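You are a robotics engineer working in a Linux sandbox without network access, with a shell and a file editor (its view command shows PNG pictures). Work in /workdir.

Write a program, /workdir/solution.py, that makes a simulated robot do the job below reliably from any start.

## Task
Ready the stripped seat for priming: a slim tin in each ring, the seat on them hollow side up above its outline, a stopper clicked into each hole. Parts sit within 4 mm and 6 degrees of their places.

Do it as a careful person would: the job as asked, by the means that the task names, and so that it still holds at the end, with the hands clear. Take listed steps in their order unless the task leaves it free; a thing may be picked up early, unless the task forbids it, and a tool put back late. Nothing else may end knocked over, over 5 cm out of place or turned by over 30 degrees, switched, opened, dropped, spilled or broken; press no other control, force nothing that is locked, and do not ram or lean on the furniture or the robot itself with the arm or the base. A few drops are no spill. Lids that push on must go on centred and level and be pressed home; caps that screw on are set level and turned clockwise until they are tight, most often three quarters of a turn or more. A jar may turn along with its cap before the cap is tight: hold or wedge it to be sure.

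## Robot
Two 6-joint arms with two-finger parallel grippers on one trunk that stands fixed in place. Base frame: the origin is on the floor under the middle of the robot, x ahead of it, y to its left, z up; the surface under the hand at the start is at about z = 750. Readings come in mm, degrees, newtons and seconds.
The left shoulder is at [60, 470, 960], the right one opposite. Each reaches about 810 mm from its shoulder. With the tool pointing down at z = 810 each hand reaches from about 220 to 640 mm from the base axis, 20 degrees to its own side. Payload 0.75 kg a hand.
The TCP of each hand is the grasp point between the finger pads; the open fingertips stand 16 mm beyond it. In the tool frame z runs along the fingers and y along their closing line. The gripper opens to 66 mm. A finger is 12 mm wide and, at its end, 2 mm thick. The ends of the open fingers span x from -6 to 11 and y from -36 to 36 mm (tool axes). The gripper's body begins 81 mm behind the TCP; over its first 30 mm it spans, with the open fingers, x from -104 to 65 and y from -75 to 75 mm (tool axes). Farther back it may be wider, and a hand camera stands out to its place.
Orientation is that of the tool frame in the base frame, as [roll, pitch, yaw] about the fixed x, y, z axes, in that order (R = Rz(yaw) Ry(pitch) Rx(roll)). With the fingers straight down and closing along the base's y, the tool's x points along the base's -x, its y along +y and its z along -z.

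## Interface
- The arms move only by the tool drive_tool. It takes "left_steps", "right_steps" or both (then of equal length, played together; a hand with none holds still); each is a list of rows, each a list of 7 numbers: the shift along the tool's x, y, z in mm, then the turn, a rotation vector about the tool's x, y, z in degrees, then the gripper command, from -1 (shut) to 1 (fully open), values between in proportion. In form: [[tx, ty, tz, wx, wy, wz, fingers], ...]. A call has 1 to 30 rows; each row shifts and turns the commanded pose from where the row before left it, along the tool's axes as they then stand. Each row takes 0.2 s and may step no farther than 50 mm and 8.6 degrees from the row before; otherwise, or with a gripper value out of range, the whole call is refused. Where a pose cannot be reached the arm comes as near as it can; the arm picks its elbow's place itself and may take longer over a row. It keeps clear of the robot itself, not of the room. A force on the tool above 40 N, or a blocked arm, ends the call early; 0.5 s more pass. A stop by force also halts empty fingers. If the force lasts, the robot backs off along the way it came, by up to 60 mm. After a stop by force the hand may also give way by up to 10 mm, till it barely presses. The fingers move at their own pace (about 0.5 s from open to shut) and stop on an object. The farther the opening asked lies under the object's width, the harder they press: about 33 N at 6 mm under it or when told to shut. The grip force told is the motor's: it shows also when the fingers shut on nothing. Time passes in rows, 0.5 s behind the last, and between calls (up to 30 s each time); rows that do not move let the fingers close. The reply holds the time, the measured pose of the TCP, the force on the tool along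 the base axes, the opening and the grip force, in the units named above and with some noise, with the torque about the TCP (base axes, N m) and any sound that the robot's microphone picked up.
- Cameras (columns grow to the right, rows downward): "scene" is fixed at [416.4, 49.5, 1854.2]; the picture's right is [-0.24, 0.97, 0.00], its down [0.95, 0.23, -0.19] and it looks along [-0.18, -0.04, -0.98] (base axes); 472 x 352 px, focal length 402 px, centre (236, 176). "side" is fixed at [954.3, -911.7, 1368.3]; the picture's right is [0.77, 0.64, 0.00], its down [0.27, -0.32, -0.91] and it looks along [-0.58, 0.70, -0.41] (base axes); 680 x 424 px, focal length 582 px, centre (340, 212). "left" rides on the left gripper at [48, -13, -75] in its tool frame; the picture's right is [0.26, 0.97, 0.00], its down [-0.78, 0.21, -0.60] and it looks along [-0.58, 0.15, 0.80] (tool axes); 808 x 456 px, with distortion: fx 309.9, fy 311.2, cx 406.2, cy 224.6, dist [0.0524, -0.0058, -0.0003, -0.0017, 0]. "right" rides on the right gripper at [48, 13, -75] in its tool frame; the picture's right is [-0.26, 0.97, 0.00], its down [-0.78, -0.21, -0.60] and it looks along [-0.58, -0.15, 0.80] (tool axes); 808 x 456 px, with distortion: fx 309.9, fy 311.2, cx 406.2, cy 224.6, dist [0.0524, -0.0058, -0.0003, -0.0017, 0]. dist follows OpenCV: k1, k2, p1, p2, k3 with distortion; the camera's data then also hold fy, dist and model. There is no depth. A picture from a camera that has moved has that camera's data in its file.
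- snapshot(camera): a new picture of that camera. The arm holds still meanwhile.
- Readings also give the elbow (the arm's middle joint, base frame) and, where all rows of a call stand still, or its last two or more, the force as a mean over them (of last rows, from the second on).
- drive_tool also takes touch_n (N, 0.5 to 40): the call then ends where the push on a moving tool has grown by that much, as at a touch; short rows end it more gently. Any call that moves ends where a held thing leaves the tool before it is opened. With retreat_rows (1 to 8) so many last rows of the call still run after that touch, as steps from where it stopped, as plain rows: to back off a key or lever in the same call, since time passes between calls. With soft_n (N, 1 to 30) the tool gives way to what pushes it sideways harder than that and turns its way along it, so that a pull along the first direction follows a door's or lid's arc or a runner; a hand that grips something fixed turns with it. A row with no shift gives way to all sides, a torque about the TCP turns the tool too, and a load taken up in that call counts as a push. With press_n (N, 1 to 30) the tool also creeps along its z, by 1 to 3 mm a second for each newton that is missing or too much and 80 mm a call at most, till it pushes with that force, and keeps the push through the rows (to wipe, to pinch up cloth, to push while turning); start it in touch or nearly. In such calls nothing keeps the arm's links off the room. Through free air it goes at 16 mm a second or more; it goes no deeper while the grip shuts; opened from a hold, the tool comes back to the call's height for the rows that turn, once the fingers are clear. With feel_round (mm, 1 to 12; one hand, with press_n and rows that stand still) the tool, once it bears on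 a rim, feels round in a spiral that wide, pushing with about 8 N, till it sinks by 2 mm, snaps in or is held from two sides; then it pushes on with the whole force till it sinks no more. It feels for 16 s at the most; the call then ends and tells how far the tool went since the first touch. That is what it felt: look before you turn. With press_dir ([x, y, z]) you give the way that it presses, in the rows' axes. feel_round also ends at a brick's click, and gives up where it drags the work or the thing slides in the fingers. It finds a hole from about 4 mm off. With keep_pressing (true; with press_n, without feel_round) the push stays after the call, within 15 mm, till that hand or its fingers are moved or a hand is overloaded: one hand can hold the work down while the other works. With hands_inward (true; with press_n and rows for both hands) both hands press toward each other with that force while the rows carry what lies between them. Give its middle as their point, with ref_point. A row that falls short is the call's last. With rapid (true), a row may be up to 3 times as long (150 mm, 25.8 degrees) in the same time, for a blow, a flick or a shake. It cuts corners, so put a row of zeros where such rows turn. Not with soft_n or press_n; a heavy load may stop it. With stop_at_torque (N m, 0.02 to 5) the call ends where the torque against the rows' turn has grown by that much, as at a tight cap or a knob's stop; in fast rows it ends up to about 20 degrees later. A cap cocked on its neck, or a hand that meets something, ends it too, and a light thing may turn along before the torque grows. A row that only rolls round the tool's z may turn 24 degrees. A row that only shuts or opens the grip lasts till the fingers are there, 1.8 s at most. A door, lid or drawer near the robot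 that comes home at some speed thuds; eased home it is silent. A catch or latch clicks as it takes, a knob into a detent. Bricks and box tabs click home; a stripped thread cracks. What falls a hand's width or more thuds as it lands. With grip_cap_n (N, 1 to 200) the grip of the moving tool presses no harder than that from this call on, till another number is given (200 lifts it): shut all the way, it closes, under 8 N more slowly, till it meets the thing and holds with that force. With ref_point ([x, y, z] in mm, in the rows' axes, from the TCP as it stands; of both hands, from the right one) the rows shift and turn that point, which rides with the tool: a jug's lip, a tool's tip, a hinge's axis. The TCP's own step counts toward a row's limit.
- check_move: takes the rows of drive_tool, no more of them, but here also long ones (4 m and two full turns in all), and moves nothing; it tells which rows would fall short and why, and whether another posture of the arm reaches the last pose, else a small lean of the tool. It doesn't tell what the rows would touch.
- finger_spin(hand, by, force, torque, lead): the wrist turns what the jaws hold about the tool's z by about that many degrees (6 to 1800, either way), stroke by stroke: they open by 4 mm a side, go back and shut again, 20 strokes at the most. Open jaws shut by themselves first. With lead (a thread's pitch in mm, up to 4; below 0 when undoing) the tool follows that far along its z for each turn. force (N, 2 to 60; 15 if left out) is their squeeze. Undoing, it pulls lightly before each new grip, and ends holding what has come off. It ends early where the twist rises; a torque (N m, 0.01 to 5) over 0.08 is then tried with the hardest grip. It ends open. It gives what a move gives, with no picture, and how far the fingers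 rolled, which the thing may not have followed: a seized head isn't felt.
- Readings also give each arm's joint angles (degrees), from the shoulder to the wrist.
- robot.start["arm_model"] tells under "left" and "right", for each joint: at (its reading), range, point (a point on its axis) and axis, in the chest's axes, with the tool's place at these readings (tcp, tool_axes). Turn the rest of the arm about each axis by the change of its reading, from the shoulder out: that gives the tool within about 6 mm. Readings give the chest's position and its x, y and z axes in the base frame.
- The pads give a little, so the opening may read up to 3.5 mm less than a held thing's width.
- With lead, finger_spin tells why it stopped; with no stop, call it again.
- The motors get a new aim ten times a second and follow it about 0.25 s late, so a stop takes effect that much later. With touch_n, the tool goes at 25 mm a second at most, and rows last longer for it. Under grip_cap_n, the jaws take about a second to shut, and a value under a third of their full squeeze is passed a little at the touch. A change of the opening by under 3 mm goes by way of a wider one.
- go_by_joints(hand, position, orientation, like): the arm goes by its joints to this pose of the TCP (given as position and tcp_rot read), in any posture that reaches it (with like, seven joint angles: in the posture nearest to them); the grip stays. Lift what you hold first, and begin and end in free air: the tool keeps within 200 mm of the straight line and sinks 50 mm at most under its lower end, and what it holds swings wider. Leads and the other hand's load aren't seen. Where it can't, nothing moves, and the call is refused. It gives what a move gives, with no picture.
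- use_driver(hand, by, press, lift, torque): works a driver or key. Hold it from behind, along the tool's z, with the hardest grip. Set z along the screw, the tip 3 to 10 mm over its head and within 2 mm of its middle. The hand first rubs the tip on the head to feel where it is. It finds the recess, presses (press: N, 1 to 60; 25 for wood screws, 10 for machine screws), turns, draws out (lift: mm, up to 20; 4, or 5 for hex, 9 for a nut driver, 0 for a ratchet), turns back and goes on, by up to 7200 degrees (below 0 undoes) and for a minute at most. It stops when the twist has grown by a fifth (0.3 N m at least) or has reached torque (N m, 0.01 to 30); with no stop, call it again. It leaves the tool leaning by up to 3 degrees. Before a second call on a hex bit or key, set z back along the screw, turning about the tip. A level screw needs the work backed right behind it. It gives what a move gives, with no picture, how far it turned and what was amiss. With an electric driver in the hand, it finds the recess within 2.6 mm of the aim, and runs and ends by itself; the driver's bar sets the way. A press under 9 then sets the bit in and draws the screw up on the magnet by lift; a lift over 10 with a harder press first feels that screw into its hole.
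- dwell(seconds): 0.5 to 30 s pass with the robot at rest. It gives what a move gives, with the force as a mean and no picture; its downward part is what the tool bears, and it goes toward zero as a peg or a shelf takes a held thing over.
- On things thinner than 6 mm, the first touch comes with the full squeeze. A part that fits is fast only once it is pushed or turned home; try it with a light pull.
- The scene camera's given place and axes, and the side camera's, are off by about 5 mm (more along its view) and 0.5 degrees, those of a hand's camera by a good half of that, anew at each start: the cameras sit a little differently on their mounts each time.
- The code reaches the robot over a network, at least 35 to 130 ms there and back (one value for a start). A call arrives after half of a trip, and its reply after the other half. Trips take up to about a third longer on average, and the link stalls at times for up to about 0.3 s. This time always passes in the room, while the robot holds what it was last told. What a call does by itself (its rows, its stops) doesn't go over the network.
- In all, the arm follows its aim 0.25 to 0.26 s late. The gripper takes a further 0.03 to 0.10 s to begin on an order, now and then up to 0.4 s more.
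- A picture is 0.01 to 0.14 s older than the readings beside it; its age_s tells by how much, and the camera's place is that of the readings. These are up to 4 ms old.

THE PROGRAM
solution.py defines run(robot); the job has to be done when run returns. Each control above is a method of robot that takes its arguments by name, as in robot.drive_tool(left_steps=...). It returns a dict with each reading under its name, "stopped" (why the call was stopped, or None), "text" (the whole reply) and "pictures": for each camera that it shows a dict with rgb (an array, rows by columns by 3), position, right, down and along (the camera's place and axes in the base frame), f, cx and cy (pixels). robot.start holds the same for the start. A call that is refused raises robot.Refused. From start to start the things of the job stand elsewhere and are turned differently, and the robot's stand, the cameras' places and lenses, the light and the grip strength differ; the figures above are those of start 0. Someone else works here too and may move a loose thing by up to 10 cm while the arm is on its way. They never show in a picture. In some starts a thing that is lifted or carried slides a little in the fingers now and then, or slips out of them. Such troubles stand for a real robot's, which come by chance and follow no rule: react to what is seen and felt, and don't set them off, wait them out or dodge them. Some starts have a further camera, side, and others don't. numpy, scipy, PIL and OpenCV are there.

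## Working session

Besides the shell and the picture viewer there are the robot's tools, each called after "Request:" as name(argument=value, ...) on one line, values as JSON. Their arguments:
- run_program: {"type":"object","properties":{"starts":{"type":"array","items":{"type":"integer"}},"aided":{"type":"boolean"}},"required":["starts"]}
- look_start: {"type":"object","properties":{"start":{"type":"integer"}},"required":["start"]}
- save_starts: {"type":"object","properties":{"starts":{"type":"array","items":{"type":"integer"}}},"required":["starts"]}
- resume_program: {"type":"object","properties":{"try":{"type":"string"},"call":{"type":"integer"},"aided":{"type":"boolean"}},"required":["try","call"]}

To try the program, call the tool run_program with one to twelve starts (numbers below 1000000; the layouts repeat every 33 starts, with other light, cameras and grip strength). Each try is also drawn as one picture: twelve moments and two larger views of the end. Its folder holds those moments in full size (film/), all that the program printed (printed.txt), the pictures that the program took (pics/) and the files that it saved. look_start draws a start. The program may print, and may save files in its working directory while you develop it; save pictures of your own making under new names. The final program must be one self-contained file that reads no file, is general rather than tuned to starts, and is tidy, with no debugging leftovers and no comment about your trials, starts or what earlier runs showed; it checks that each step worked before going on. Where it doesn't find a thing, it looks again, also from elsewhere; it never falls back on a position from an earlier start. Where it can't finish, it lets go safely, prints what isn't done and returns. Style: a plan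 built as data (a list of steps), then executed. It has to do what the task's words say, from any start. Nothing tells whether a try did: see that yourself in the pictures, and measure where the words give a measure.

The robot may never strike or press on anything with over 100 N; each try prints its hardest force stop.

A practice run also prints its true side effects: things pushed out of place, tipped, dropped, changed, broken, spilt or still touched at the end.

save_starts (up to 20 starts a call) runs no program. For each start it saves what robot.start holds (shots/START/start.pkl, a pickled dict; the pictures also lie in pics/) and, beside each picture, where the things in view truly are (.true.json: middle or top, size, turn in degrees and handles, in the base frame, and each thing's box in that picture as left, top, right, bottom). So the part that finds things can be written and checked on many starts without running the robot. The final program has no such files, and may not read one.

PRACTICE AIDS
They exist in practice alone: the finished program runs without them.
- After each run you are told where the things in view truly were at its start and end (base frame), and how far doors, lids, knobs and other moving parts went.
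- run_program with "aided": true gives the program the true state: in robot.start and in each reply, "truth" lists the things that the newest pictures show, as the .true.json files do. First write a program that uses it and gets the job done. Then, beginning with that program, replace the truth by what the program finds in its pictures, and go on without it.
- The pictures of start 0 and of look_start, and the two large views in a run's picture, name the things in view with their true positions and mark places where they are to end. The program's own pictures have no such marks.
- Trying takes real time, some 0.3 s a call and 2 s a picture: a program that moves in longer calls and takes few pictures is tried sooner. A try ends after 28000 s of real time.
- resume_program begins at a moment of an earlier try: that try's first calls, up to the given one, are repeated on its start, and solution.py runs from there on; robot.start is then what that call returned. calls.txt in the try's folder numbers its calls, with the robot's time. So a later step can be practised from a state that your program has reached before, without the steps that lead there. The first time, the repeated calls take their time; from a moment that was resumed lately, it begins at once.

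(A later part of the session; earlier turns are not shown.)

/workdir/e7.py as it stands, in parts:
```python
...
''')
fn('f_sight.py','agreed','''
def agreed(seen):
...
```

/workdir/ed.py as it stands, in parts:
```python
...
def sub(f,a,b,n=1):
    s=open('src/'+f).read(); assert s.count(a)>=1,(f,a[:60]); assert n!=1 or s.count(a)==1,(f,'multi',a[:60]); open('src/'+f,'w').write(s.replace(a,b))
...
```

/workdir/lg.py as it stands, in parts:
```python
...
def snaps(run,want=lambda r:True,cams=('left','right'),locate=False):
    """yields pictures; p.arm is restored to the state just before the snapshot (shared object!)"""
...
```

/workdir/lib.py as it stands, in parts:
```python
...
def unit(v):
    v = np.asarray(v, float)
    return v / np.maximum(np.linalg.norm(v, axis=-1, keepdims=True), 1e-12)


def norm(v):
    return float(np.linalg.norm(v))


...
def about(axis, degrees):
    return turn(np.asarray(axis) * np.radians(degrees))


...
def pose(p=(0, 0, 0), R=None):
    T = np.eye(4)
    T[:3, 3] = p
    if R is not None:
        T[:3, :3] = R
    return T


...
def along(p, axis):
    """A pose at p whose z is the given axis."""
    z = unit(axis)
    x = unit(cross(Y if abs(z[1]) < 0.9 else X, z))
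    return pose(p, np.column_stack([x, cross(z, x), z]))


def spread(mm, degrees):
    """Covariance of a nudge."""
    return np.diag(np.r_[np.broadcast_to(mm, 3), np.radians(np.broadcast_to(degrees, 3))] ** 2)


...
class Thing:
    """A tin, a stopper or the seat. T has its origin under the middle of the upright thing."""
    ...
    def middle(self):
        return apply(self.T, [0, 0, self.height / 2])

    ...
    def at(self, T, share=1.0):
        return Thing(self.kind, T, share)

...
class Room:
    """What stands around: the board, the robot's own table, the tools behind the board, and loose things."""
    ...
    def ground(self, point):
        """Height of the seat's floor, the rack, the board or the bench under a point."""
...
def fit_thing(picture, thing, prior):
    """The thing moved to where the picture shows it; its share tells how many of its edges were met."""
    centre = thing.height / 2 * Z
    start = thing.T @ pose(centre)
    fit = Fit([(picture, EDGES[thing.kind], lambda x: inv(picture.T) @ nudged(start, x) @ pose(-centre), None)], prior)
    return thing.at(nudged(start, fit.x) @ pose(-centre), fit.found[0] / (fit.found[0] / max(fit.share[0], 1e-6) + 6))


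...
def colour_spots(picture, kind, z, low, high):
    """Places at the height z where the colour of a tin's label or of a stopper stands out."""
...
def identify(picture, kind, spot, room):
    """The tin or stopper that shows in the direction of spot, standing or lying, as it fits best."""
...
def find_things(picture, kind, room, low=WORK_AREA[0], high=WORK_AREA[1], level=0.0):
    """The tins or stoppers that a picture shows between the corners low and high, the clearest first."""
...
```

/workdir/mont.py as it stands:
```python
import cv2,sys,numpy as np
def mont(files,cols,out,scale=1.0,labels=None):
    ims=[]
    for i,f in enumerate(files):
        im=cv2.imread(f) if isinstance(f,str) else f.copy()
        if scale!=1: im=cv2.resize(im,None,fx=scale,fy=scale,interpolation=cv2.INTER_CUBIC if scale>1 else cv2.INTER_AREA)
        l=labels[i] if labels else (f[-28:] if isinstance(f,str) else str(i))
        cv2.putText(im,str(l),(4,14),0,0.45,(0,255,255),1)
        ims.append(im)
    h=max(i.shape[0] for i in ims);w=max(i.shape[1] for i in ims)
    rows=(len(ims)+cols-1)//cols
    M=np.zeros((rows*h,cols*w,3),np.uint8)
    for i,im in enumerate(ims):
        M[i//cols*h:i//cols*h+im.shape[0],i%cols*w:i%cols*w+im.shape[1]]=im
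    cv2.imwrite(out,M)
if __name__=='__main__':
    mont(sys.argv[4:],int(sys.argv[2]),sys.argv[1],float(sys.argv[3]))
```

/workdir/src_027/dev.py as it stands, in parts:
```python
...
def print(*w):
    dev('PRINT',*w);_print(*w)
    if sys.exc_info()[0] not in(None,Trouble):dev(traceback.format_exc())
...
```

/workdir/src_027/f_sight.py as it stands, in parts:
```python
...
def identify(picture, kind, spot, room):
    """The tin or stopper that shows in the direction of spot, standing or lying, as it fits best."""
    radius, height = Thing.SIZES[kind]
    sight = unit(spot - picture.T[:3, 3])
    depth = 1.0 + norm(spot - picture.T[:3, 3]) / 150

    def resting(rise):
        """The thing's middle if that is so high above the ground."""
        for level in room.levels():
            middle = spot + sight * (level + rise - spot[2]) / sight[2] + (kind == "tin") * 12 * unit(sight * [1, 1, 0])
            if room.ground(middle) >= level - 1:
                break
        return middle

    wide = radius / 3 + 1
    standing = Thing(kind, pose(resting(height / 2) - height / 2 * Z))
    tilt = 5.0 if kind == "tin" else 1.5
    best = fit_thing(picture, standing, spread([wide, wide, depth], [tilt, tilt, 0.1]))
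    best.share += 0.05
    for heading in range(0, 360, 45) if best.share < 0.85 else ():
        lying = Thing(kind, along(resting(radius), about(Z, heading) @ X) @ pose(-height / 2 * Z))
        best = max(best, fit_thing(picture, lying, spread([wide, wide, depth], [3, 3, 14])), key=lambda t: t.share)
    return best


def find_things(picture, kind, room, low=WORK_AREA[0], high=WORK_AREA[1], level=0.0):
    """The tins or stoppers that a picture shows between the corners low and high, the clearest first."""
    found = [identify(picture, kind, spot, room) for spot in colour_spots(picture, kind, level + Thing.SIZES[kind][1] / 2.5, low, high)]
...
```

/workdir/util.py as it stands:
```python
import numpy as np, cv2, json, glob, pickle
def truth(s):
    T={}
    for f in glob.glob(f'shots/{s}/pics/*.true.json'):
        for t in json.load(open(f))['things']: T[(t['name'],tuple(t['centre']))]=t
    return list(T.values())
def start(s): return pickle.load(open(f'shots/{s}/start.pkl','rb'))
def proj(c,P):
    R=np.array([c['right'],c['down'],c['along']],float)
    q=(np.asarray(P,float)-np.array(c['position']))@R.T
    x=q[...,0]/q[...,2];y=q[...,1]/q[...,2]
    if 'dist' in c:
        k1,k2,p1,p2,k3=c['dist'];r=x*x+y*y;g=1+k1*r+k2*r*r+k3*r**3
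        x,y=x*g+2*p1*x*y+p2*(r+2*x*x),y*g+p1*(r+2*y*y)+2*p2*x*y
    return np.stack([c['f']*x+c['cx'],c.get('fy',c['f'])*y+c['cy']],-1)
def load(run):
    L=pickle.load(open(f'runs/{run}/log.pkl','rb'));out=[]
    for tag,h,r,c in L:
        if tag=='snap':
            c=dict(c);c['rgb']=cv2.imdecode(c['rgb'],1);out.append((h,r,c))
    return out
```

```bash
cd /workdir && cat rp.py | head -40; cat src/dev.py; cat > w15.py <<'EOF'
from lg import *
for p in snaps('025_start16',lambda r:r['n'] in (88,90),locate=True):
    print(p.n,[(u.kind,u.middle.round(),round(u.tilt)) for u in p.true]); print([t for t in p.r['truth'] if 'tin' in t['name']])
EOF
python w15.py
```

```text
from lib import *
import pickle
from mont import mont
np.set_printoptions(precision=2,suppress=True,linewidth=200)
def dg(d): return np.r_[d[:3],np.degrees(d[3:])]
class Fake:
    def __init__(s,L):
        s.start=dict(L[0][2]);s.start['pictures']={}
        for e in L:
            if e[0]=='snap' and e[1] not in s.start['pictures']: s.start['pictures'][e[1]]=(e[2],dec(e[3]))
        first=s.start['pictures'];s.start['pictures']={}
        for h in('left','right'):
            r,c=first.get(h) or first.get('left') or first['right'];hh=h if h in first else [k for k in first if k in('left','right')][0]
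            rd=lambda r,h:pose(r[h+'_position'],Rotation.from_euler('xyz',r[h+'_tcp_rot'],degrees=True).as_matrix())
            T=rd(s.start,h)@inv(rd(r,hh))@Picture(c).T
            s.start['pictures'][h]={**c,'position':T[:3,3],'right':T[:3,0],'down':T[:3,1],'along':T[:3,2]}
    def snapshot(s,camera): return {'pictures':{camera:s.c}}
def dec(c):
    c=dict(c);c['rgb']=cv2.imdecode(c['rgb'],1);return c
def true_things(r,b):
    out=[]
    for t in r.get('truth') or []:
        k={'slim tin':'tin','masking stopper':'stopper','stripped seat':'seat'}.get(t['name'])
        if k:
            h=Thing.SIZES[k][1];th=Thing(k,pose(np.array(t['centre'])-b-[0,0,h/2],about(Z,t['yaw']+90) if k=='seat' else None));th.t=t;out.append(th)
    return out
def replay(run,skip=lambda r:False):
    L=pickle.load(open(f'runs/{run}/log.pkl','rb'));f=Fake(L);body=Body(f)
    b=np.array([t for t in L[0][2]['truth'] if t['name']=='spraying board'][0]['centre']);out=[];done=set()
    for a in body.arms:a.base=pose(-b)
    for e in L:
        if e[0]!='snap' or e[1] not in('left','right') or skip(e[2]):continue
        a=body.arms[e[1]=='right'];body.readings.update(e[2]);f.c=dec(e[3])
        if a.name not in done: a.find_mount([a.snap()]);done.add(a.name)
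        p=a.snap();p.things=true_things(e[2],b);p.ok=a.locate(p,[t.hull() for t in p.things]);p.tag=e[2]['tag'];p.tool=a.tool;p.mount=a.mount;p.r=e[2];p.name=a.name;p.run=run;p.b=b;out.append(p)
    return out
def draw(p,items,k=1,crop=None):
    im=cv2.resize(np.ascontiguousarray(p.rgb[...,::-1]),None,fx=k,fy=k,interpolation=cv2.INTER_CUBIC)
    for pts,col in items:
        q=apply(inv(p.T),pts);u=(p.pixels(q)[q[:,2]>5]+0.5)*k-0.5

# ---- development only: logging
import pickle, time, sys, traceback
LOG=[];NOTES=[];RB=[]
np.set_printoptions(precision=1,suppress=True,linewidth=200)
def dg(d): return np.r_[d[:3],np.degrees(d[3:])]
def dev(*w):
    NOTES.append(f'[{RB[0].n if RB else 0}] '+' '.join(f'{x:.2f}' if isinstance(x,float) else str(x) for x in w))
class Logged:
    def __init__(s,robot):
        s.r=robot; s.start=robot.start; s.Refused=robot.Refused; s.last={k:v for k,v in robot.start.items() if k!='pictures'}; s.tag=''; s.n=0
        LOG.append(('start',None,s.last,None)); s.truth=robot.start.get('truth');RB[:]=[s];s.job=None
    def __getattr__(s,name):
        def f(**kw):
            try:r=getattr(s.r,name)(**kw)
            except s.Refused as e:LOG.append(('refused',kw,{'text':str(e),'n':s.n},None));raise
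            s.n+=1;fr=sys._getframe(1);st=[]
            while fr and fr.f_code.co_name!='run':st.append(fr.f_code.co_name);fr=fr.f_back
            tag='/'.join(x for x in st[::-1] if x not in('call','snap','drive','follow','<lambda>','wrapped','<genexpr>','line','run_','<module>','g'))
            if r.get('truth'): s.truth=r['truth']
            if name=='snapshot':
                c=dict(r['pictures'][kw['camera']]); c['rgb']=cv2.imencode('.png',c['rgb'])[1];k={}
                if s.job and s.job.room:
                    k={'things':[(t.kind,t.T.copy()) for t in s.job.room.things],'arms':[{q:copy.copy(v) for q,v in vars(a).items() if q not in('body','chain','held','lens')}|{'held':a.held and (a.held.kind,a.held.T.copy())} for a in s.job.arms],'scene':s.job.scene}
                LOG.append(('snap',kw['camera'],{**s.last,'truth':r.get('truth'),'tag':tag,'n':s.n,**k},c))
            else:
                s.last={k:v for k,v in r.items() if k!='pictures'}
                LOG.append((name,kw,{**s.last,'tag':tag,'n':s.n},None))
                if r.get('stopped') or r.get('heard'):dev(tag,'STOP',r.get('stopped'),'HEARD',r.get('heard'))
            return r
        return f
def save():
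    for k in range(0,len(LOG),100):pickle.dump(LOG[k:k+100],open(f'log{k//100:02d}.pkl','wb'))
    open('notes.txt','w').write('\n'.join(NOTES)+'\n')
def true_of(kind,p):
    T=RB[0].truth
    if not T:return ''
    b=np.array([t for t in LOG[0][2]['truth'] if t['name']=='spraying board'][0]['centre']);T=[t for t in T if t['name']=={'tin':'slim tin','stopper':'masking stopper','seat':'stripped seat'}[kind]]
    if not T:return 'unseen'
    t=min(T,key=lambda t:norm(np.array(t['centre'])-b-p));return f"err {p-np.array(t['centre'])+b} tilt {t['tilt']}"+(f" yaw {t['yaw']+90}" if kind=='seat' else '')
def show(t): return f"{t.kind} {t.middle} tilt {t.tilt:.0f} {'yaw %.1f'%yaw_of(t.T) if t.kind=='seat' else ''} | {true_of(t.kind,t.middle)}"
def after(cls,name,note):
    old=getattr(cls,name)
    def wrapped(*a,**k):
        r=old(*a,**k);dev(name,*note(r,*a));return r
    setattr(cls,name,wrapped)
after(Job,'inspect',lambda r,j,a,t:(a.name,show(t)))
after(Job,'look_at_seat',lambda r,j,a,*_:(a.name,show(j.seat),r.fit and (r.fit.found,(100*r.fit.share).round())))
after(Job,'measure_seat',lambda r,j:(show(j.seat),))
after(Job,'check_hold',lambda r,j,a,p:(a.name,a.held.middle,'axis',a.held.T[:3,2]*100,'w',a.opening,a.held.share,show(a.held.at(a.tool@a.held.T))))
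_run,_Job,_print=run,Job,print
def Job(robot):
    RB[0].job=_Job(robot);return RB[0].job
def print(*w):
    dev('PRINT',*w);_print(*w)
    if sys.exc_info()[0] not in(None,Trouble):dev(traceback.format_exc())
def stepped(st):
    def wrapped(job):
        dev('==',st.aim,'clock',float(job.body.readings['clock']),*[np.degrees(np.r_[a.middle,a.friction[1:3]]) for a in job.arms]);st.action(job)
        if st.action is find_the_parts:[dev('  ',show(t)) for t in job.room.things]
    return st._replace(action=wrapped)
PLAN[:]=[stepped(st) for st in PLAN]
def run(robot):
    try:_run(Logged(robot))
    except Exception:dev(traceback.format_exc());raise
    finally:save()
88 [('seat', array([  0., 258.,   8.]), 0), ('tin', array([ -79., -228.,   46.]), 0), ('tin', array([ 78., -69.,  28.]), 0), ('stopper', array([  27., -380.,   13.]), 0), ('stopper', array([  89., -367.,   13.]), 0), ('stopper', array([ -58., -485.,    4.]), 0)]
[{'name': 'slim tin', 'centre': [343.0, -158.0, 805.0], 'size': [56.0, 56.0, 92.0], 'yaw': 162.0, 'tilt': 0, 'foot_top_z': [759.0, 851.0]}, {'name': 'slim tin', 'centre': [500.0, 1.0, 787.0], 'size': [56.0, 56.0, 92.0], 'yaw': 145.0, 'tilt': 90, 'foot_top_z': [757.0, 817.0]}]
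90 [('seat', array([  0., 258.,   8.]), 0), ('tin', array([ -79., -228.,   46.]), 0), ('tin', array([ 78., -69.,  28.]), 0), ('stopper', array([  27., -380.,   13.]), 0), ('stopper', array([  89., -367.,   13.]), 0), ('stopper', array([ -58., -485.,    4.]), 0)]
[{'name': 'slim tin', 'centre': [343.0, -158.0, 805.0], 'size': [56.0, 56.0, 92.0], 'yaw': 162.0, 'tilt': 0, 'foot_top_z': [759.0, 851.0]}, {'name': 'slim tin', 'centre': [500.0, 1.0, 787.0], 'size': [56.0, 56.0, 92.0], 'yaw': 145.0, 'tilt': 90, 'foot_top_z': [757.0, 817.0]}]
```

```bash
cd /workdir && cat > w14.py <<'EOF'
from lg import *
import sys
run=sys.argv[1];ns=eval(sys.argv[2])
for p in snaps(run,lambda r:r['n'] in ns,locate=True):
    room=Room(p.arm.base,[t for t in p.things if t.kind=='seat'])
    for u in p.true:
        if u.kind=='tin' and u.t['tilt']>45:
            c=u.middle
            fs=[fit_thing(p,Thing('tin',along(c,about(Z,h)@X)@pose(-46*Z)),spread([2,2,2],[2,2,8])) for h in range(0,360,20)]
            f=max(fs,key=lambda t:t.share)
            print(p.n,p.tag[-30:],'true',c.round(),f.T[:3,2].round(2),'share %.2f'%f.share,(f.middle-c).round(1))
            for spot in colour_spots(p,'tin',room.ground(c)+92/2.5,c[:2]-100,c[:2]+100):
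                t=identify(p,'tin',spot,room);print('  spot',spot.round(),'->',t.middle.round(),t.T[:3,2].round(2),'%.2f'%t.share)
EOF
python w14.py 025_start16 "range(78,100)"; python w14.py 023_start77 "range(395,412)"
```

```text
82 find_the_parts/look true [ 78. -69.  28.] [1. 0. 0.] share 0.00 [0. 0. 0.]
84 find_the_parts/look true [ 78. -69.  28.] [0.58 0.82 0.02] share 0.66 [-0.   0.6 -1. ]
  spot [ 90. -51.  37.] -> [ 80. -64.  24.] [0.58 0.81 0.03] 0.67
  spot [  81. -106.   37.] -> [ 78. -67.  26.] [0.58 0.81 0.02] 0.65
86 find_the_parts/look true [ 78. -69.  28.] [0.58 0.81 0.  ] share 0.65 [-0.4 -0.6 -0.3]
  spot [ 85. -59.  37.] -> [ 78. -69.  27.] [0.58 0.81 0.  ] 0.65
88 the_parts/confirm/inspect/look true [ 78. -69.  28.] [0.58 0.82 0.  ] share 0.74 [-0.7 -0.6  0.2]
  spot [ 86. -55.  37.] -> [ 91. -51.  28.] [-0.58 -0.82 -0.  ] 0.40
90 d_a_tin/move/take/inspect/look true [ 78. -69.  28.] [0.58 0.82 0.  ] share 0.87 [-0.7 -0.5  0.2]
  spot [ 87. -55.  37.] -> [ 90. -51.  28.] [-0.58 -0.82  0.  ] 0.43
93 stand_a_tin/move/take/look true [ 78. -69.  28.] [0.58 0.82 0.  ] share 0.72 [-0.6 -0.9  0.3]
  spot [ 96. -42.  37.] -> [124.  -9.  21.] [-0.63 -0.76  0.17] 0.32
  spot [ 71. -83.  37.] -> [ 77. -70.  28.] [0.57 0.82 0.  ] 0.72
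95 stand_a_tin/move/take/look true [ 78. -69.  28.] [0.58 0.82 0.  ] share 0.75 [-0.6 -0.9  0.3]
  spot [ 98. -39.  37.] -> [123.  -7.  17.] [ 0.56  0.77 -0.31] 0.46
395 find_the_parts/look true [ 53. -44.  34.] [1. 0. 0.] share 0.00 [0. 0. 0.]
397 find_the_parts/look true [ 53. -44.  34.] [ 0.93 -0.35 -0.13] share 0.81 [ 1.8  3.8 -2.7]
  spot [ 75. -42.  37.] -> [ 56. -39.  31.] [ 0.93 -0.36 -0.13] 0.75
  spot [ 33. -75.  37.] -> [ 55. -40.  31.] [ 0.93 -0.35 -0.13] 0.80
399 find_the_parts/look true [ 53. -44.  34.] [ 0.93 -0.35 -0.13] share 0.78 [ 0.8  1.7 -2. ]
  spot [ 75. -49.  37.] -> [ 55. -42.  31.] [ 0.93 -0.35 -0.13] 0.78
  spot [ 27. -66.  37.] -> [ 55. -42.  31.] [ 0.93 -0.35 -0.13] 0.77
403 find_the_parts/look true [ 53. -44.  34.] [ 0.94 -0.33 -0.13] share 0.70 [ 0.  -2.8 -2.1]
  spot [ 72. -51.  37.] -> [ 55. -52.  29.] [ 0.94 -0.32 -0.12] 0.69
  spot [44.  3. 37.] -> [ 55. -51.  30.] [ 0.94 -0.32 -0.12] 0.70
405 d_a_tin/move/take/inspect/look true [ 53. -44.  34.] [ 0.93 -0.34 -0.15] share 0.76 [-2.1  0.9 -0.4]
  spot [ 70. -48.  37.] -> [ 79. -54.  28.] [-0.96  0.29 -0.  ] 0.26
408 stand_a_tin/move/take/look true [ 53. -44.  34.] [ 0.93 -0.34 -0.14] share 0.71 [-2.8  1.2  0.3]
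  spot [ 91. -55.  37.] -> [115. -72.  43.] [-0.08  0.05  1.  ] 0.24
410 stand_a_tin/move/take/look true [ 53. -44.  34.] [ 0.93 -0.34 -0.14] share 0.74 [-2.9  1.3  0.5]
  spot [ 90. -55.  37.] -> [143. -74.  25.] [-0.95  0.3   0.03] 0.22
  spot [ 37. -61.  37.] -> [ 51. -44.  29.] [-0.95  0.31  0.01] 0.26
```

```bash
cd /workdir && cat > e17.py <<'EOF'
from ed import *
sub('f_sight.py', """        best = max(best, fit_thing(picture, lying, spread([wide, wide, depth], [3, 3, 14])), key=lambda t: t.share)
    return best
""", """        best = max(best, fit_thing(picture, lying, spread([wide, wide, depth], [3, 3, 14])), key=lambda t: t.share)
    # A lying tin's sides fit as well when it is slid along them, or turned end for end.
    ends = itertools.product((0, 180), (0, -18, 18, -36, 36)) if kind == "tin" and best.tilt > 45 else ()
    others = [best.at(best.T @ pose((height / 2 + slide) * Z, about(X, flip)) @ pose(-height / 2 * Z)) for flip, slide in ends]
    return max([best] + [fit_thing(picture, thing, spread([5, 5, depth], [3, 3, 4])) for thing in others], key=lambda t: t.share)
""")
EOF
python e17.py && ./build.sh && python w14.py 025_start16 "range(78,100)"; python w14.py 023_start77 "range(395,412)"
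```

```text
82 find_the_parts/look true [ 78. -69.  28.] [1. 0. 0.] share 0.00 [0. 0. 0.]
84 find_the_parts/look true [ 78. -69.  28.] [0.58 0.82 0.02] share 0.66 [-0.   0.6 -1. ]
  spot [ 90. -51.  37.] -> [ 80. -64.  24.] [0.58 0.81 0.03] 0.67
  spot [  81. -106.   37.] -> [ 79. -66.  26.] [0.58 0.81 0.02] 0.67
86 find_the_parts/look true [ 78. -69.  28.] [0.58 0.81 0.  ] share 0.65 [-0.4 -0.6 -0.3]
  spot [ 85. -59.  37.] -> [ 79. -68.  26.] [0.58 0.81 0.01] 0.66
88 the_parts/confirm/inspect/look true [ 78. -69.  28.] [0.58 0.82 0.  ] share 0.74 [-0.7 -0.6  0.2]
  spot [ 86. -55.  37.] -> [ 77. -70.  28.] [0.58 0.82 0.  ] 0.74
90 d_a_tin/move/take/inspect/look true [ 78. -69.  28.] [0.58 0.82 0.  ] share 0.87 [-0.7 -0.5  0.2]
  spot [ 87. -55.  37.] -> [ 77. -70.  28.] [ 0.58  0.82 -0.  ] 0.86
93 stand_a_tin/move/take/look true [ 78. -69.  28.] [0.58 0.82 0.  ] share 0.72 [-0.6 -0.9  0.3]
  spot [ 96. -42.  37.] -> [116. -20.  16.] [-0.58 -0.72  0.38] 0.65
  spot [ 71. -83.  37.] -> [ 77. -70.  28.] [0.58 0.82 0.  ] 0.74
95 stand_a_tin/move/take/look true [ 78. -69.  28.] [0.58 0.82 0.  ] share 0.75 [-0.6 -0.9  0.3]
  spot [ 98. -39.  37.] -> [122. -16.  14.] [ 0.63  0.68 -0.36] 0.69
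395 find_the_parts/look true [ 53. -44.  34.] [1. 0. 0.] share 0.00 [0. 0. 0.]
397 find_the_parts/look true [ 53. -44.  34.] [ 0.93 -0.35 -0.13] share 0.81 [ 1.8  3.8 -2.7]
  spot [ 75. -42.  37.] -> [ 56. -40.  31.] [ 0.93 -0.35 -0.13] 0.80
  spot [ 33. -75.  37.] -> [ 55. -40.  31.] [ 0.93 -0.35 -0.13] 0.80
399 find_the_parts/look true [ 53. -44.  34.] [ 0.93 -0.35 -0.13] share 0.78 [ 0.8  1.7 -2. ]
  spot [ 75. -49.  37.] -> [ 54. -42.  32.] [ 0.93 -0.35 -0.14] 0.79
  spot [ 27. -66.  37.] -> [ 54. -42.  32.] [ 0.93 -0.35 -0.14] 0.79
403 find_the_parts/look true [ 53. -44.  34.] [ 0.94 -0.33 -0.13] share 0.70 [ 0.  -2.8 -2.1]
  spot [ 72. -51.  37.] -> [ 54. -50.  30.] [ 0.94 -0.33 -0.13] 0.71
  spot [44.  3. 37.] -> [ 54. -49.  31.] [ 0.94 -0.33 -0.13] 0.71
405 d_a_tin/move/take/inspect/look true [ 53. -44.  34.] [ 0.93 -0.34 -0.15] share 0.76 [-2.1  0.9 -0.4]
  spot [ 70. -48.  37.] -> [ 51. -43.  33.] [ 0.93 -0.34 -0.14] 0.77
408 stand_a_tin/move/take/look true [ 53. -44.  34.] [ 0.93 -0.34 -0.14] share 0.71 [-2.8  1.2  0.3]
  spot [ 91. -55.  37.] -> [115. -72.  43.] [-0.08  0.05  1.  ] 0.24
410 stand_a_tin/move/take/look true [ 53. -44.  34.] [ 0.93 -0.34 -0.14] share 0.74 [-2.9  1.3  0.5]
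  spot [ 90. -55.  37.] -> [148. -76.  26.] [ 0.95 -0.32  0.04] 0.22
  spot [ 37. -61.  37.] -> [ 50. -43.  34.] [ 0.93 -0.34 -0.14] 0.74
```

```bash
cd /workdir && cat > w16.py <<'EOF'
from lg import *
import sys,time
def lying(r): return 'inspect' in r['tag'] and any(t['name']=='slim tin' and t['tilt']>45 for t in r.get('truth') or [])
for run in sorted(glob.glob(f'runs/{sys.argv[1]}_start*')):
    run=run[5:]
    if not any('tin' in l and ' tilt 9' in l for l in open(f'runs/{run}/notes.txt') if 'inspect' in l):continue
    for p in snaps(run,lying,locate=True):
        room=Room(p.arm.base,[t for t in p.things if t.kind=='seat'])
        d=unit(p.T[:3,:3]@(p.mount[:3,:3].T@unit([-0.22,0,1])))
        c=p.T[:3,3]+d*(150+2.5*27.3);a=35+2*27.3
        for u in p.true:
            if u.kind=='tin' and u.t['tilt']>45 and norm(u.middle-c)<45:
                t0=time.time();f=[t for t in find_things(p,'tin',room,c[:2]-a,c[:2]+a,room.ground(c+10*Z)) if norm(t.middle-c)<40]
                print(run,p.n,u.middle.round(),[(round(norm(t.middle-u.middle),1),round(t.tilt),round(t.share,2)) for t in f],'%.1fs'%(time.time()-t0),flush=True)
EOF
(timeout 550 python w16.py "02[0235]" > o1.txt 2>&1 &  timeout 550 python w16.py "02[467]" > o2.txt 2>&1; wait); cat o1.txt o2.txt | cut -c1-200 | tail -50
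```

```text
022_start44 119 [ -11. -495.   18.] [(2.5, 89, np.float64(0.73))] 5.0s
023_start68 121 [-21.  25.  34.] [(0.9, 97, np.float64(0.83))] 3.6s
023_start68 127 [-21.  25.  34.] [(2.7, 97, np.float64(0.69))] 4.7s
023_start68 131 [-21.  25.  34.] [(0.9, 97, np.float64(0.78))] 4.1s
023_start77 32 [ -11. -495.   18.] [(4.5, 89, np.float64(0.72))] 4.6s
023_start77 121 [ -11. -495.   18.] [(2.7, 90, np.float64(0.7))] 5.9s
023_start77 225 [ 40. -56.  44.] [] 3.4s
023_start77 264 [ 53. -44.  34.] [(2.7, 99, np.float64(0.68))] 3.3s
023_start77 268 [ 53. -44.  34.] [(2.6, 97, np.float64(0.64))] 3.4s
023_start77 312 [ 53. -44.  34.] [(2.8, 97, np.float64(0.67))] 3.6s
023_start77 314 [ 53. -44.  34.] [(2.5, 99, np.float64(0.66))] 3.4s
023_start77 331 [ 53. -44.  34.] [(3.1, 97, np.float64(0.64))] 3.3s
023_start77 333 [ 53. -44.  34.] [(2.7, 99, np.float64(0.67))] 1.2s
023_start77 350 [ 53. -44.  34.] [(2.5, 97, np.float64(0.67))] 1.2s
023_start77 352 [ 53. -44.  34.] [(2.7, 97, np.float64(0.66))] 1.2s
023_start77 369 [ 53. -44.  34.] [(2.6, 97, np.float64(0.68))] 1.2s
023_start77 371 [ 53. -44.  34.] [(3.1, 97, np.float64(0.67))] 1.2s
023_start77 388 [ 53. -44.  34.] [(2.7, 97, np.float64(0.66))] 1.2s
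023_start77 390 [ 53. -44.  34.] [(2.6, 99, np.float64(0.68))] 1.2s
023_start77 405 [ 53. -44.  34.] [(2.6, 99, np.float64(0.77))] 1.2s
023_start77 432 [  3. -27.  46.] [(1.8, 0, np.float64(0.77))] 0.6s
023_start91 32 [ -23. -502.   18.] [(2.3, 90, np.float64(0.74))] 1.3s
023_start91 119 [ -23. -502.   18.] [(1.5, 90, np.float64(0.76))] 1.2s
025_start16 88 [ 78. -69.  28.] [(1.0, 90, np.float64(0.74))] 1.1s
025_start16 90 [ 78. -69.  28.] [(0.9, 90, np.float64(0.86))] 1.2s
025_start16 115 [ -1. -26.  46.] [(0.6, 1, np.float64(0.66))] 0.6s
025_start16 445 [ -1. -26.  46.] [(1.5, 1, np.float64(0.6))] 0.6s
025_start16 481 [ -1. -26.  46.] [(1.4, 1, np.float64(0.66))] 0.5s
024_start58 32 [ -23. -502.   18.] [(3.7, 90, np.float64(0.71))] 5.5s
024_start58 119 [ -23. -502.   18.] [(1.5, 90, np.float64(0.8))] 3.9s
024_start77 32 [ -11. -495.   18.] [(4.6, 90, np.float64(0.7))] 4.8s
024_start77 123 [ -11. -495.   18.] [(2.7, 90, np.float64(0.71))] 4.7s
024_start91 32 [ -23. -502.   18.] [(2.5, 90, np.float64(0.74))] 5.1s
024_start91 120 [ -23. -502.   18.] [(1.7, 90, np.float64(0.78))] 5.5s
026_start31 89 [  47. -122.   28.] [(1.1, 89, np.float64(0.68))] 3.7s
026_start31 93 [  47. -122.   28.] [(1.4, 90, np.float64(0.74))] 5.3s
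026_start31 126 [  47. -122.   28.] [(2.0, 90, np.float64(0.76))] 3.8s
026_start31 143 [  47. -122.   28.] [(1.2, 89, np.float64(0.66))] 3.5s
026_start31 145 [  47. -122.   28.] [(1.2, 89, np.float64(0.66))] 3.4s
```

```bash
cd /workdir && cat fl.py; cat fake.py | head -70; grep -n "PRINT" runs/027_start67/notes.txt | cut -c1-200
```

```text
"""fl.py kind seeds : planner with a thing lying at random"""
from fake import *
import lib
kind=sys.argv[1]
for seed in eval(sys.argv[2]):
    rng=np.random.default_rng(seed);info=[]
    def mess(things,room):
        seat=[t for t in things if t.kind=='seat'][0];seat.T=pose([0,257,0])
        things[:]=[seat]+[Thing('stopper',pose(p)) for p in([41,-396,0],[46,-341,0],[-10,-389,0])[:3 if kind=='tin' else 2]]
        things+=[Thing('tin',pose(RINGS[seed%2]))]+([] if kind=='tin' else [Thing('tin',pose(RINGS[1-seed%2]))])
        if kind=='stopper':seat.T=SEAT_PLACE.copy()
        r,h=Thing.SIZES[kind]
        while 1:
            p=np.array([rng.uniform(-90,90),rng.uniform(-400,60),r]);a=rng.uniform(0,360)
            if kind=='stopper' and saddle_distance(p[None]-OUTLINE)[0]<-14:p[2]+=TIN_HEIGHT+SEAT_FLOOR
            t=Thing(kind,along(p,about(Z,a)@X)@pose(-h/2*Z))
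            if min(o.distance(t.hull()).min() for o in things if p[2]<50 or o.kind!='seat' and 0 or o.kind=='stopper')>2 and (p[2]>50 or {room.ground(q) for q in t.hull()}=={0} and t.distance(RINGS+r*Z).min()>25):break
        things.append(t);print(seed,p.round(),round(a),end=' ')
    sim(int(rng.integers(33)),mess,stop=(lambda job:len(job.set_tins)==2) if kind=='tin' else (lambda job:len(job.clicked)==3),brief=True)
"""fake.py starts... : planning logic on a perfect kinematic robot, no pictures"""
import sys,time,lib
from lib import *
from rp import true_things,dg
from util import start,truth
lib.dev=lambda *a:None;lib.dg=dg
class Fake:
    class Refused(Exception):pass
    def __init__(s,st):
        s.start=st;s.r={k:v for k,v in st.items() if k!='pictures'};s.rows=0
    def drive_tool(s,**kw):
        for a in s.job.arms:
            rows=kw.get(a.name+'_steps')
            if not rows:continue
            T=a.read;s.rows+=len(rows)
            for row in rows:T=T@pose(row[:3],turn(np.radians(row[3:6])))
            q=a.chain.inverse(T);j=np.zeros(7);j[a.chain.live]=np.degrees(q)
            s.r.update({a.name+'_position':T[:3,3],a.name+'_tcp_rot':Rotation.from_matrix(T[:3,:3]).as_euler('xyz',degrees=True),a.name+'_joint angles':j,a.name+'_width':max(33*(rows[-1][6]+1),3.)})
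        return {**s.r,'stopped':None,'text':'','heard':'snap' if any(a.held and a.held.kind=='stopper' and 90<apply(a.tool,a.held.foot)[2]<96 for a in s.job.arms) else None}
    def go_by_joints(s,**kw):return {}
class F: cov=np.eye(12)
class P: located=True;fit=F
def sim(s,mess=None,stop=lambda job:False,brief=False):
    st=start(s);b=np.array([t for t in truth(s) if t['name']=='spraying board'][0]['centre']);f=Fake(st);job=Job(f);f.job=job;log=[]
    Arm.FRICTION=np.zeros(6);Arm.SAG=np.zeros(6);Arm.rejoin=lambda a:setattr(a,'adrift',False)
    for a in job.arms:a.base=pose(-b);a.friction*=0;job.body.follow({a:a.sweep(a.q,a.parked)})
    things=true_things({'truth':truth(s)},b)
    for t in things:
        if t.t['tilt']>45:
            for u in find_things(scene(st),t.kind,Room(pose(-b))):
                if norm(u.middle-t.middle)<20:t.T=u.T@pose();t.T=shifted(t.T,np.array(t.t['centre'])-b-t.middle);break
    if mess:mess(things,Room(pose(-b)))
    for kind,n,p in(('tin',2,[-60,-470,-9]),('stopper',3,[40,-450,-9])):
        if sum(t.kind==kind for t in things)<n:things.append(Thing(kind,pose(p)))
    job.room=Room(pose(-b),things);job.seat=[t for t in things if t.kind=='seat'][0];job.known=True
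    job.set_tins={n:t for n,r in enumerate(RINGS) for t in things if t.kind=='tin' and in_ring(t,r)}
    job.look=job.snap=lambda a:P;job.look_at_seat=lambda a,u=None:P;job.check_hold=lambda a,p:None
    def inspect(arm,t):job.view(arm,t.middle,150+2.5*t.radius)
    job.inspect=inspect;lib.fit_thing=lambda p,t,*a:t if p is P else fit_thing(p,t,*a)
    pt=lib.plan_taking
    if not hasattr(lib,'ppo'):lib.ppo=lib.plan_picking_out
    def ppo(arms,t,room):
        w=lib.ppo(arms,t,room)
        if w:
            log.append(f'PICK{w[0].name[0]}{(w[3]-w[2])[:2,3].round()}');job.after=lambda:setattr(t,'T',shifted(t.T,(w[3]-w[2])[:3,3]))
        return w
    lib.plan_picking_out=ppo;job.after=None
    for name in('turn_round','make_room'):setattr(job,name,lambda *a,name=name:(log.append(name[:4].upper()),getattr(Job,name)(job,*a))[1])
    def plan(arms,things,room,use):
        c,w=pt(arms,things,room,use)
        if len(arms)==1 and w or w is None and not brief:log.append('-' if w is None else f'{w[1].kind[0]}{w[0].name[0].upper()}{np.degrees(np.arcsin(-w[2][2,0])):.0f}:{c:.1f}')
        return c,w
    lib.plan_taking=plan;t0=time.time()
    for k in range(45):
        step=next((x for x in PLAN if not x.reached(job)),None)
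        if step is None or stop(job):break
        log.append(f'|{PLAN.index(step)}')
        try:
            if step.action is find_the_parts:job.known=True;job.after and job.after();job.after=None
            else:step.action(job)
        except Trouble as e:log.append(f'TROUBLE {e}');break
    lib.plan_taking=pt
    print(s,b[:2].astype(int),' '.join(log),f'{time.time()-t0:.0f}s',f.rows,flush=True)
def scene(st):
    p=Picture(st['pictures']['scene']);p.T=inv(find_board(p))@p.T;return p
if __name__=='__main__':
    for s in eval(sys.argv[1]):sim(s)
77:[321] PRINT Not yet so that a stopper is clicked into the near rear hole: the right arm was stopped on its way.
98:[390] PRINT Not yet so that a stopper is clicked into the near rear hole: the stopper cannot be set down as it is held.
142:[531] PRINT Not yet so that a stopper is clicked into the nose hole: the stopper cannot be pushed in as it is held.
156:[575] PRINT Not yet so that a stopper is clicked into the nose hole: the stopper cannot be pushed in as it is held.
170:[618] PRINT Not yet so that a stopper is clicked into the nose hole: the stopper cannot be pushed in as it is held.
206:[741] PRINT Done: the seat is ready for priming.
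```

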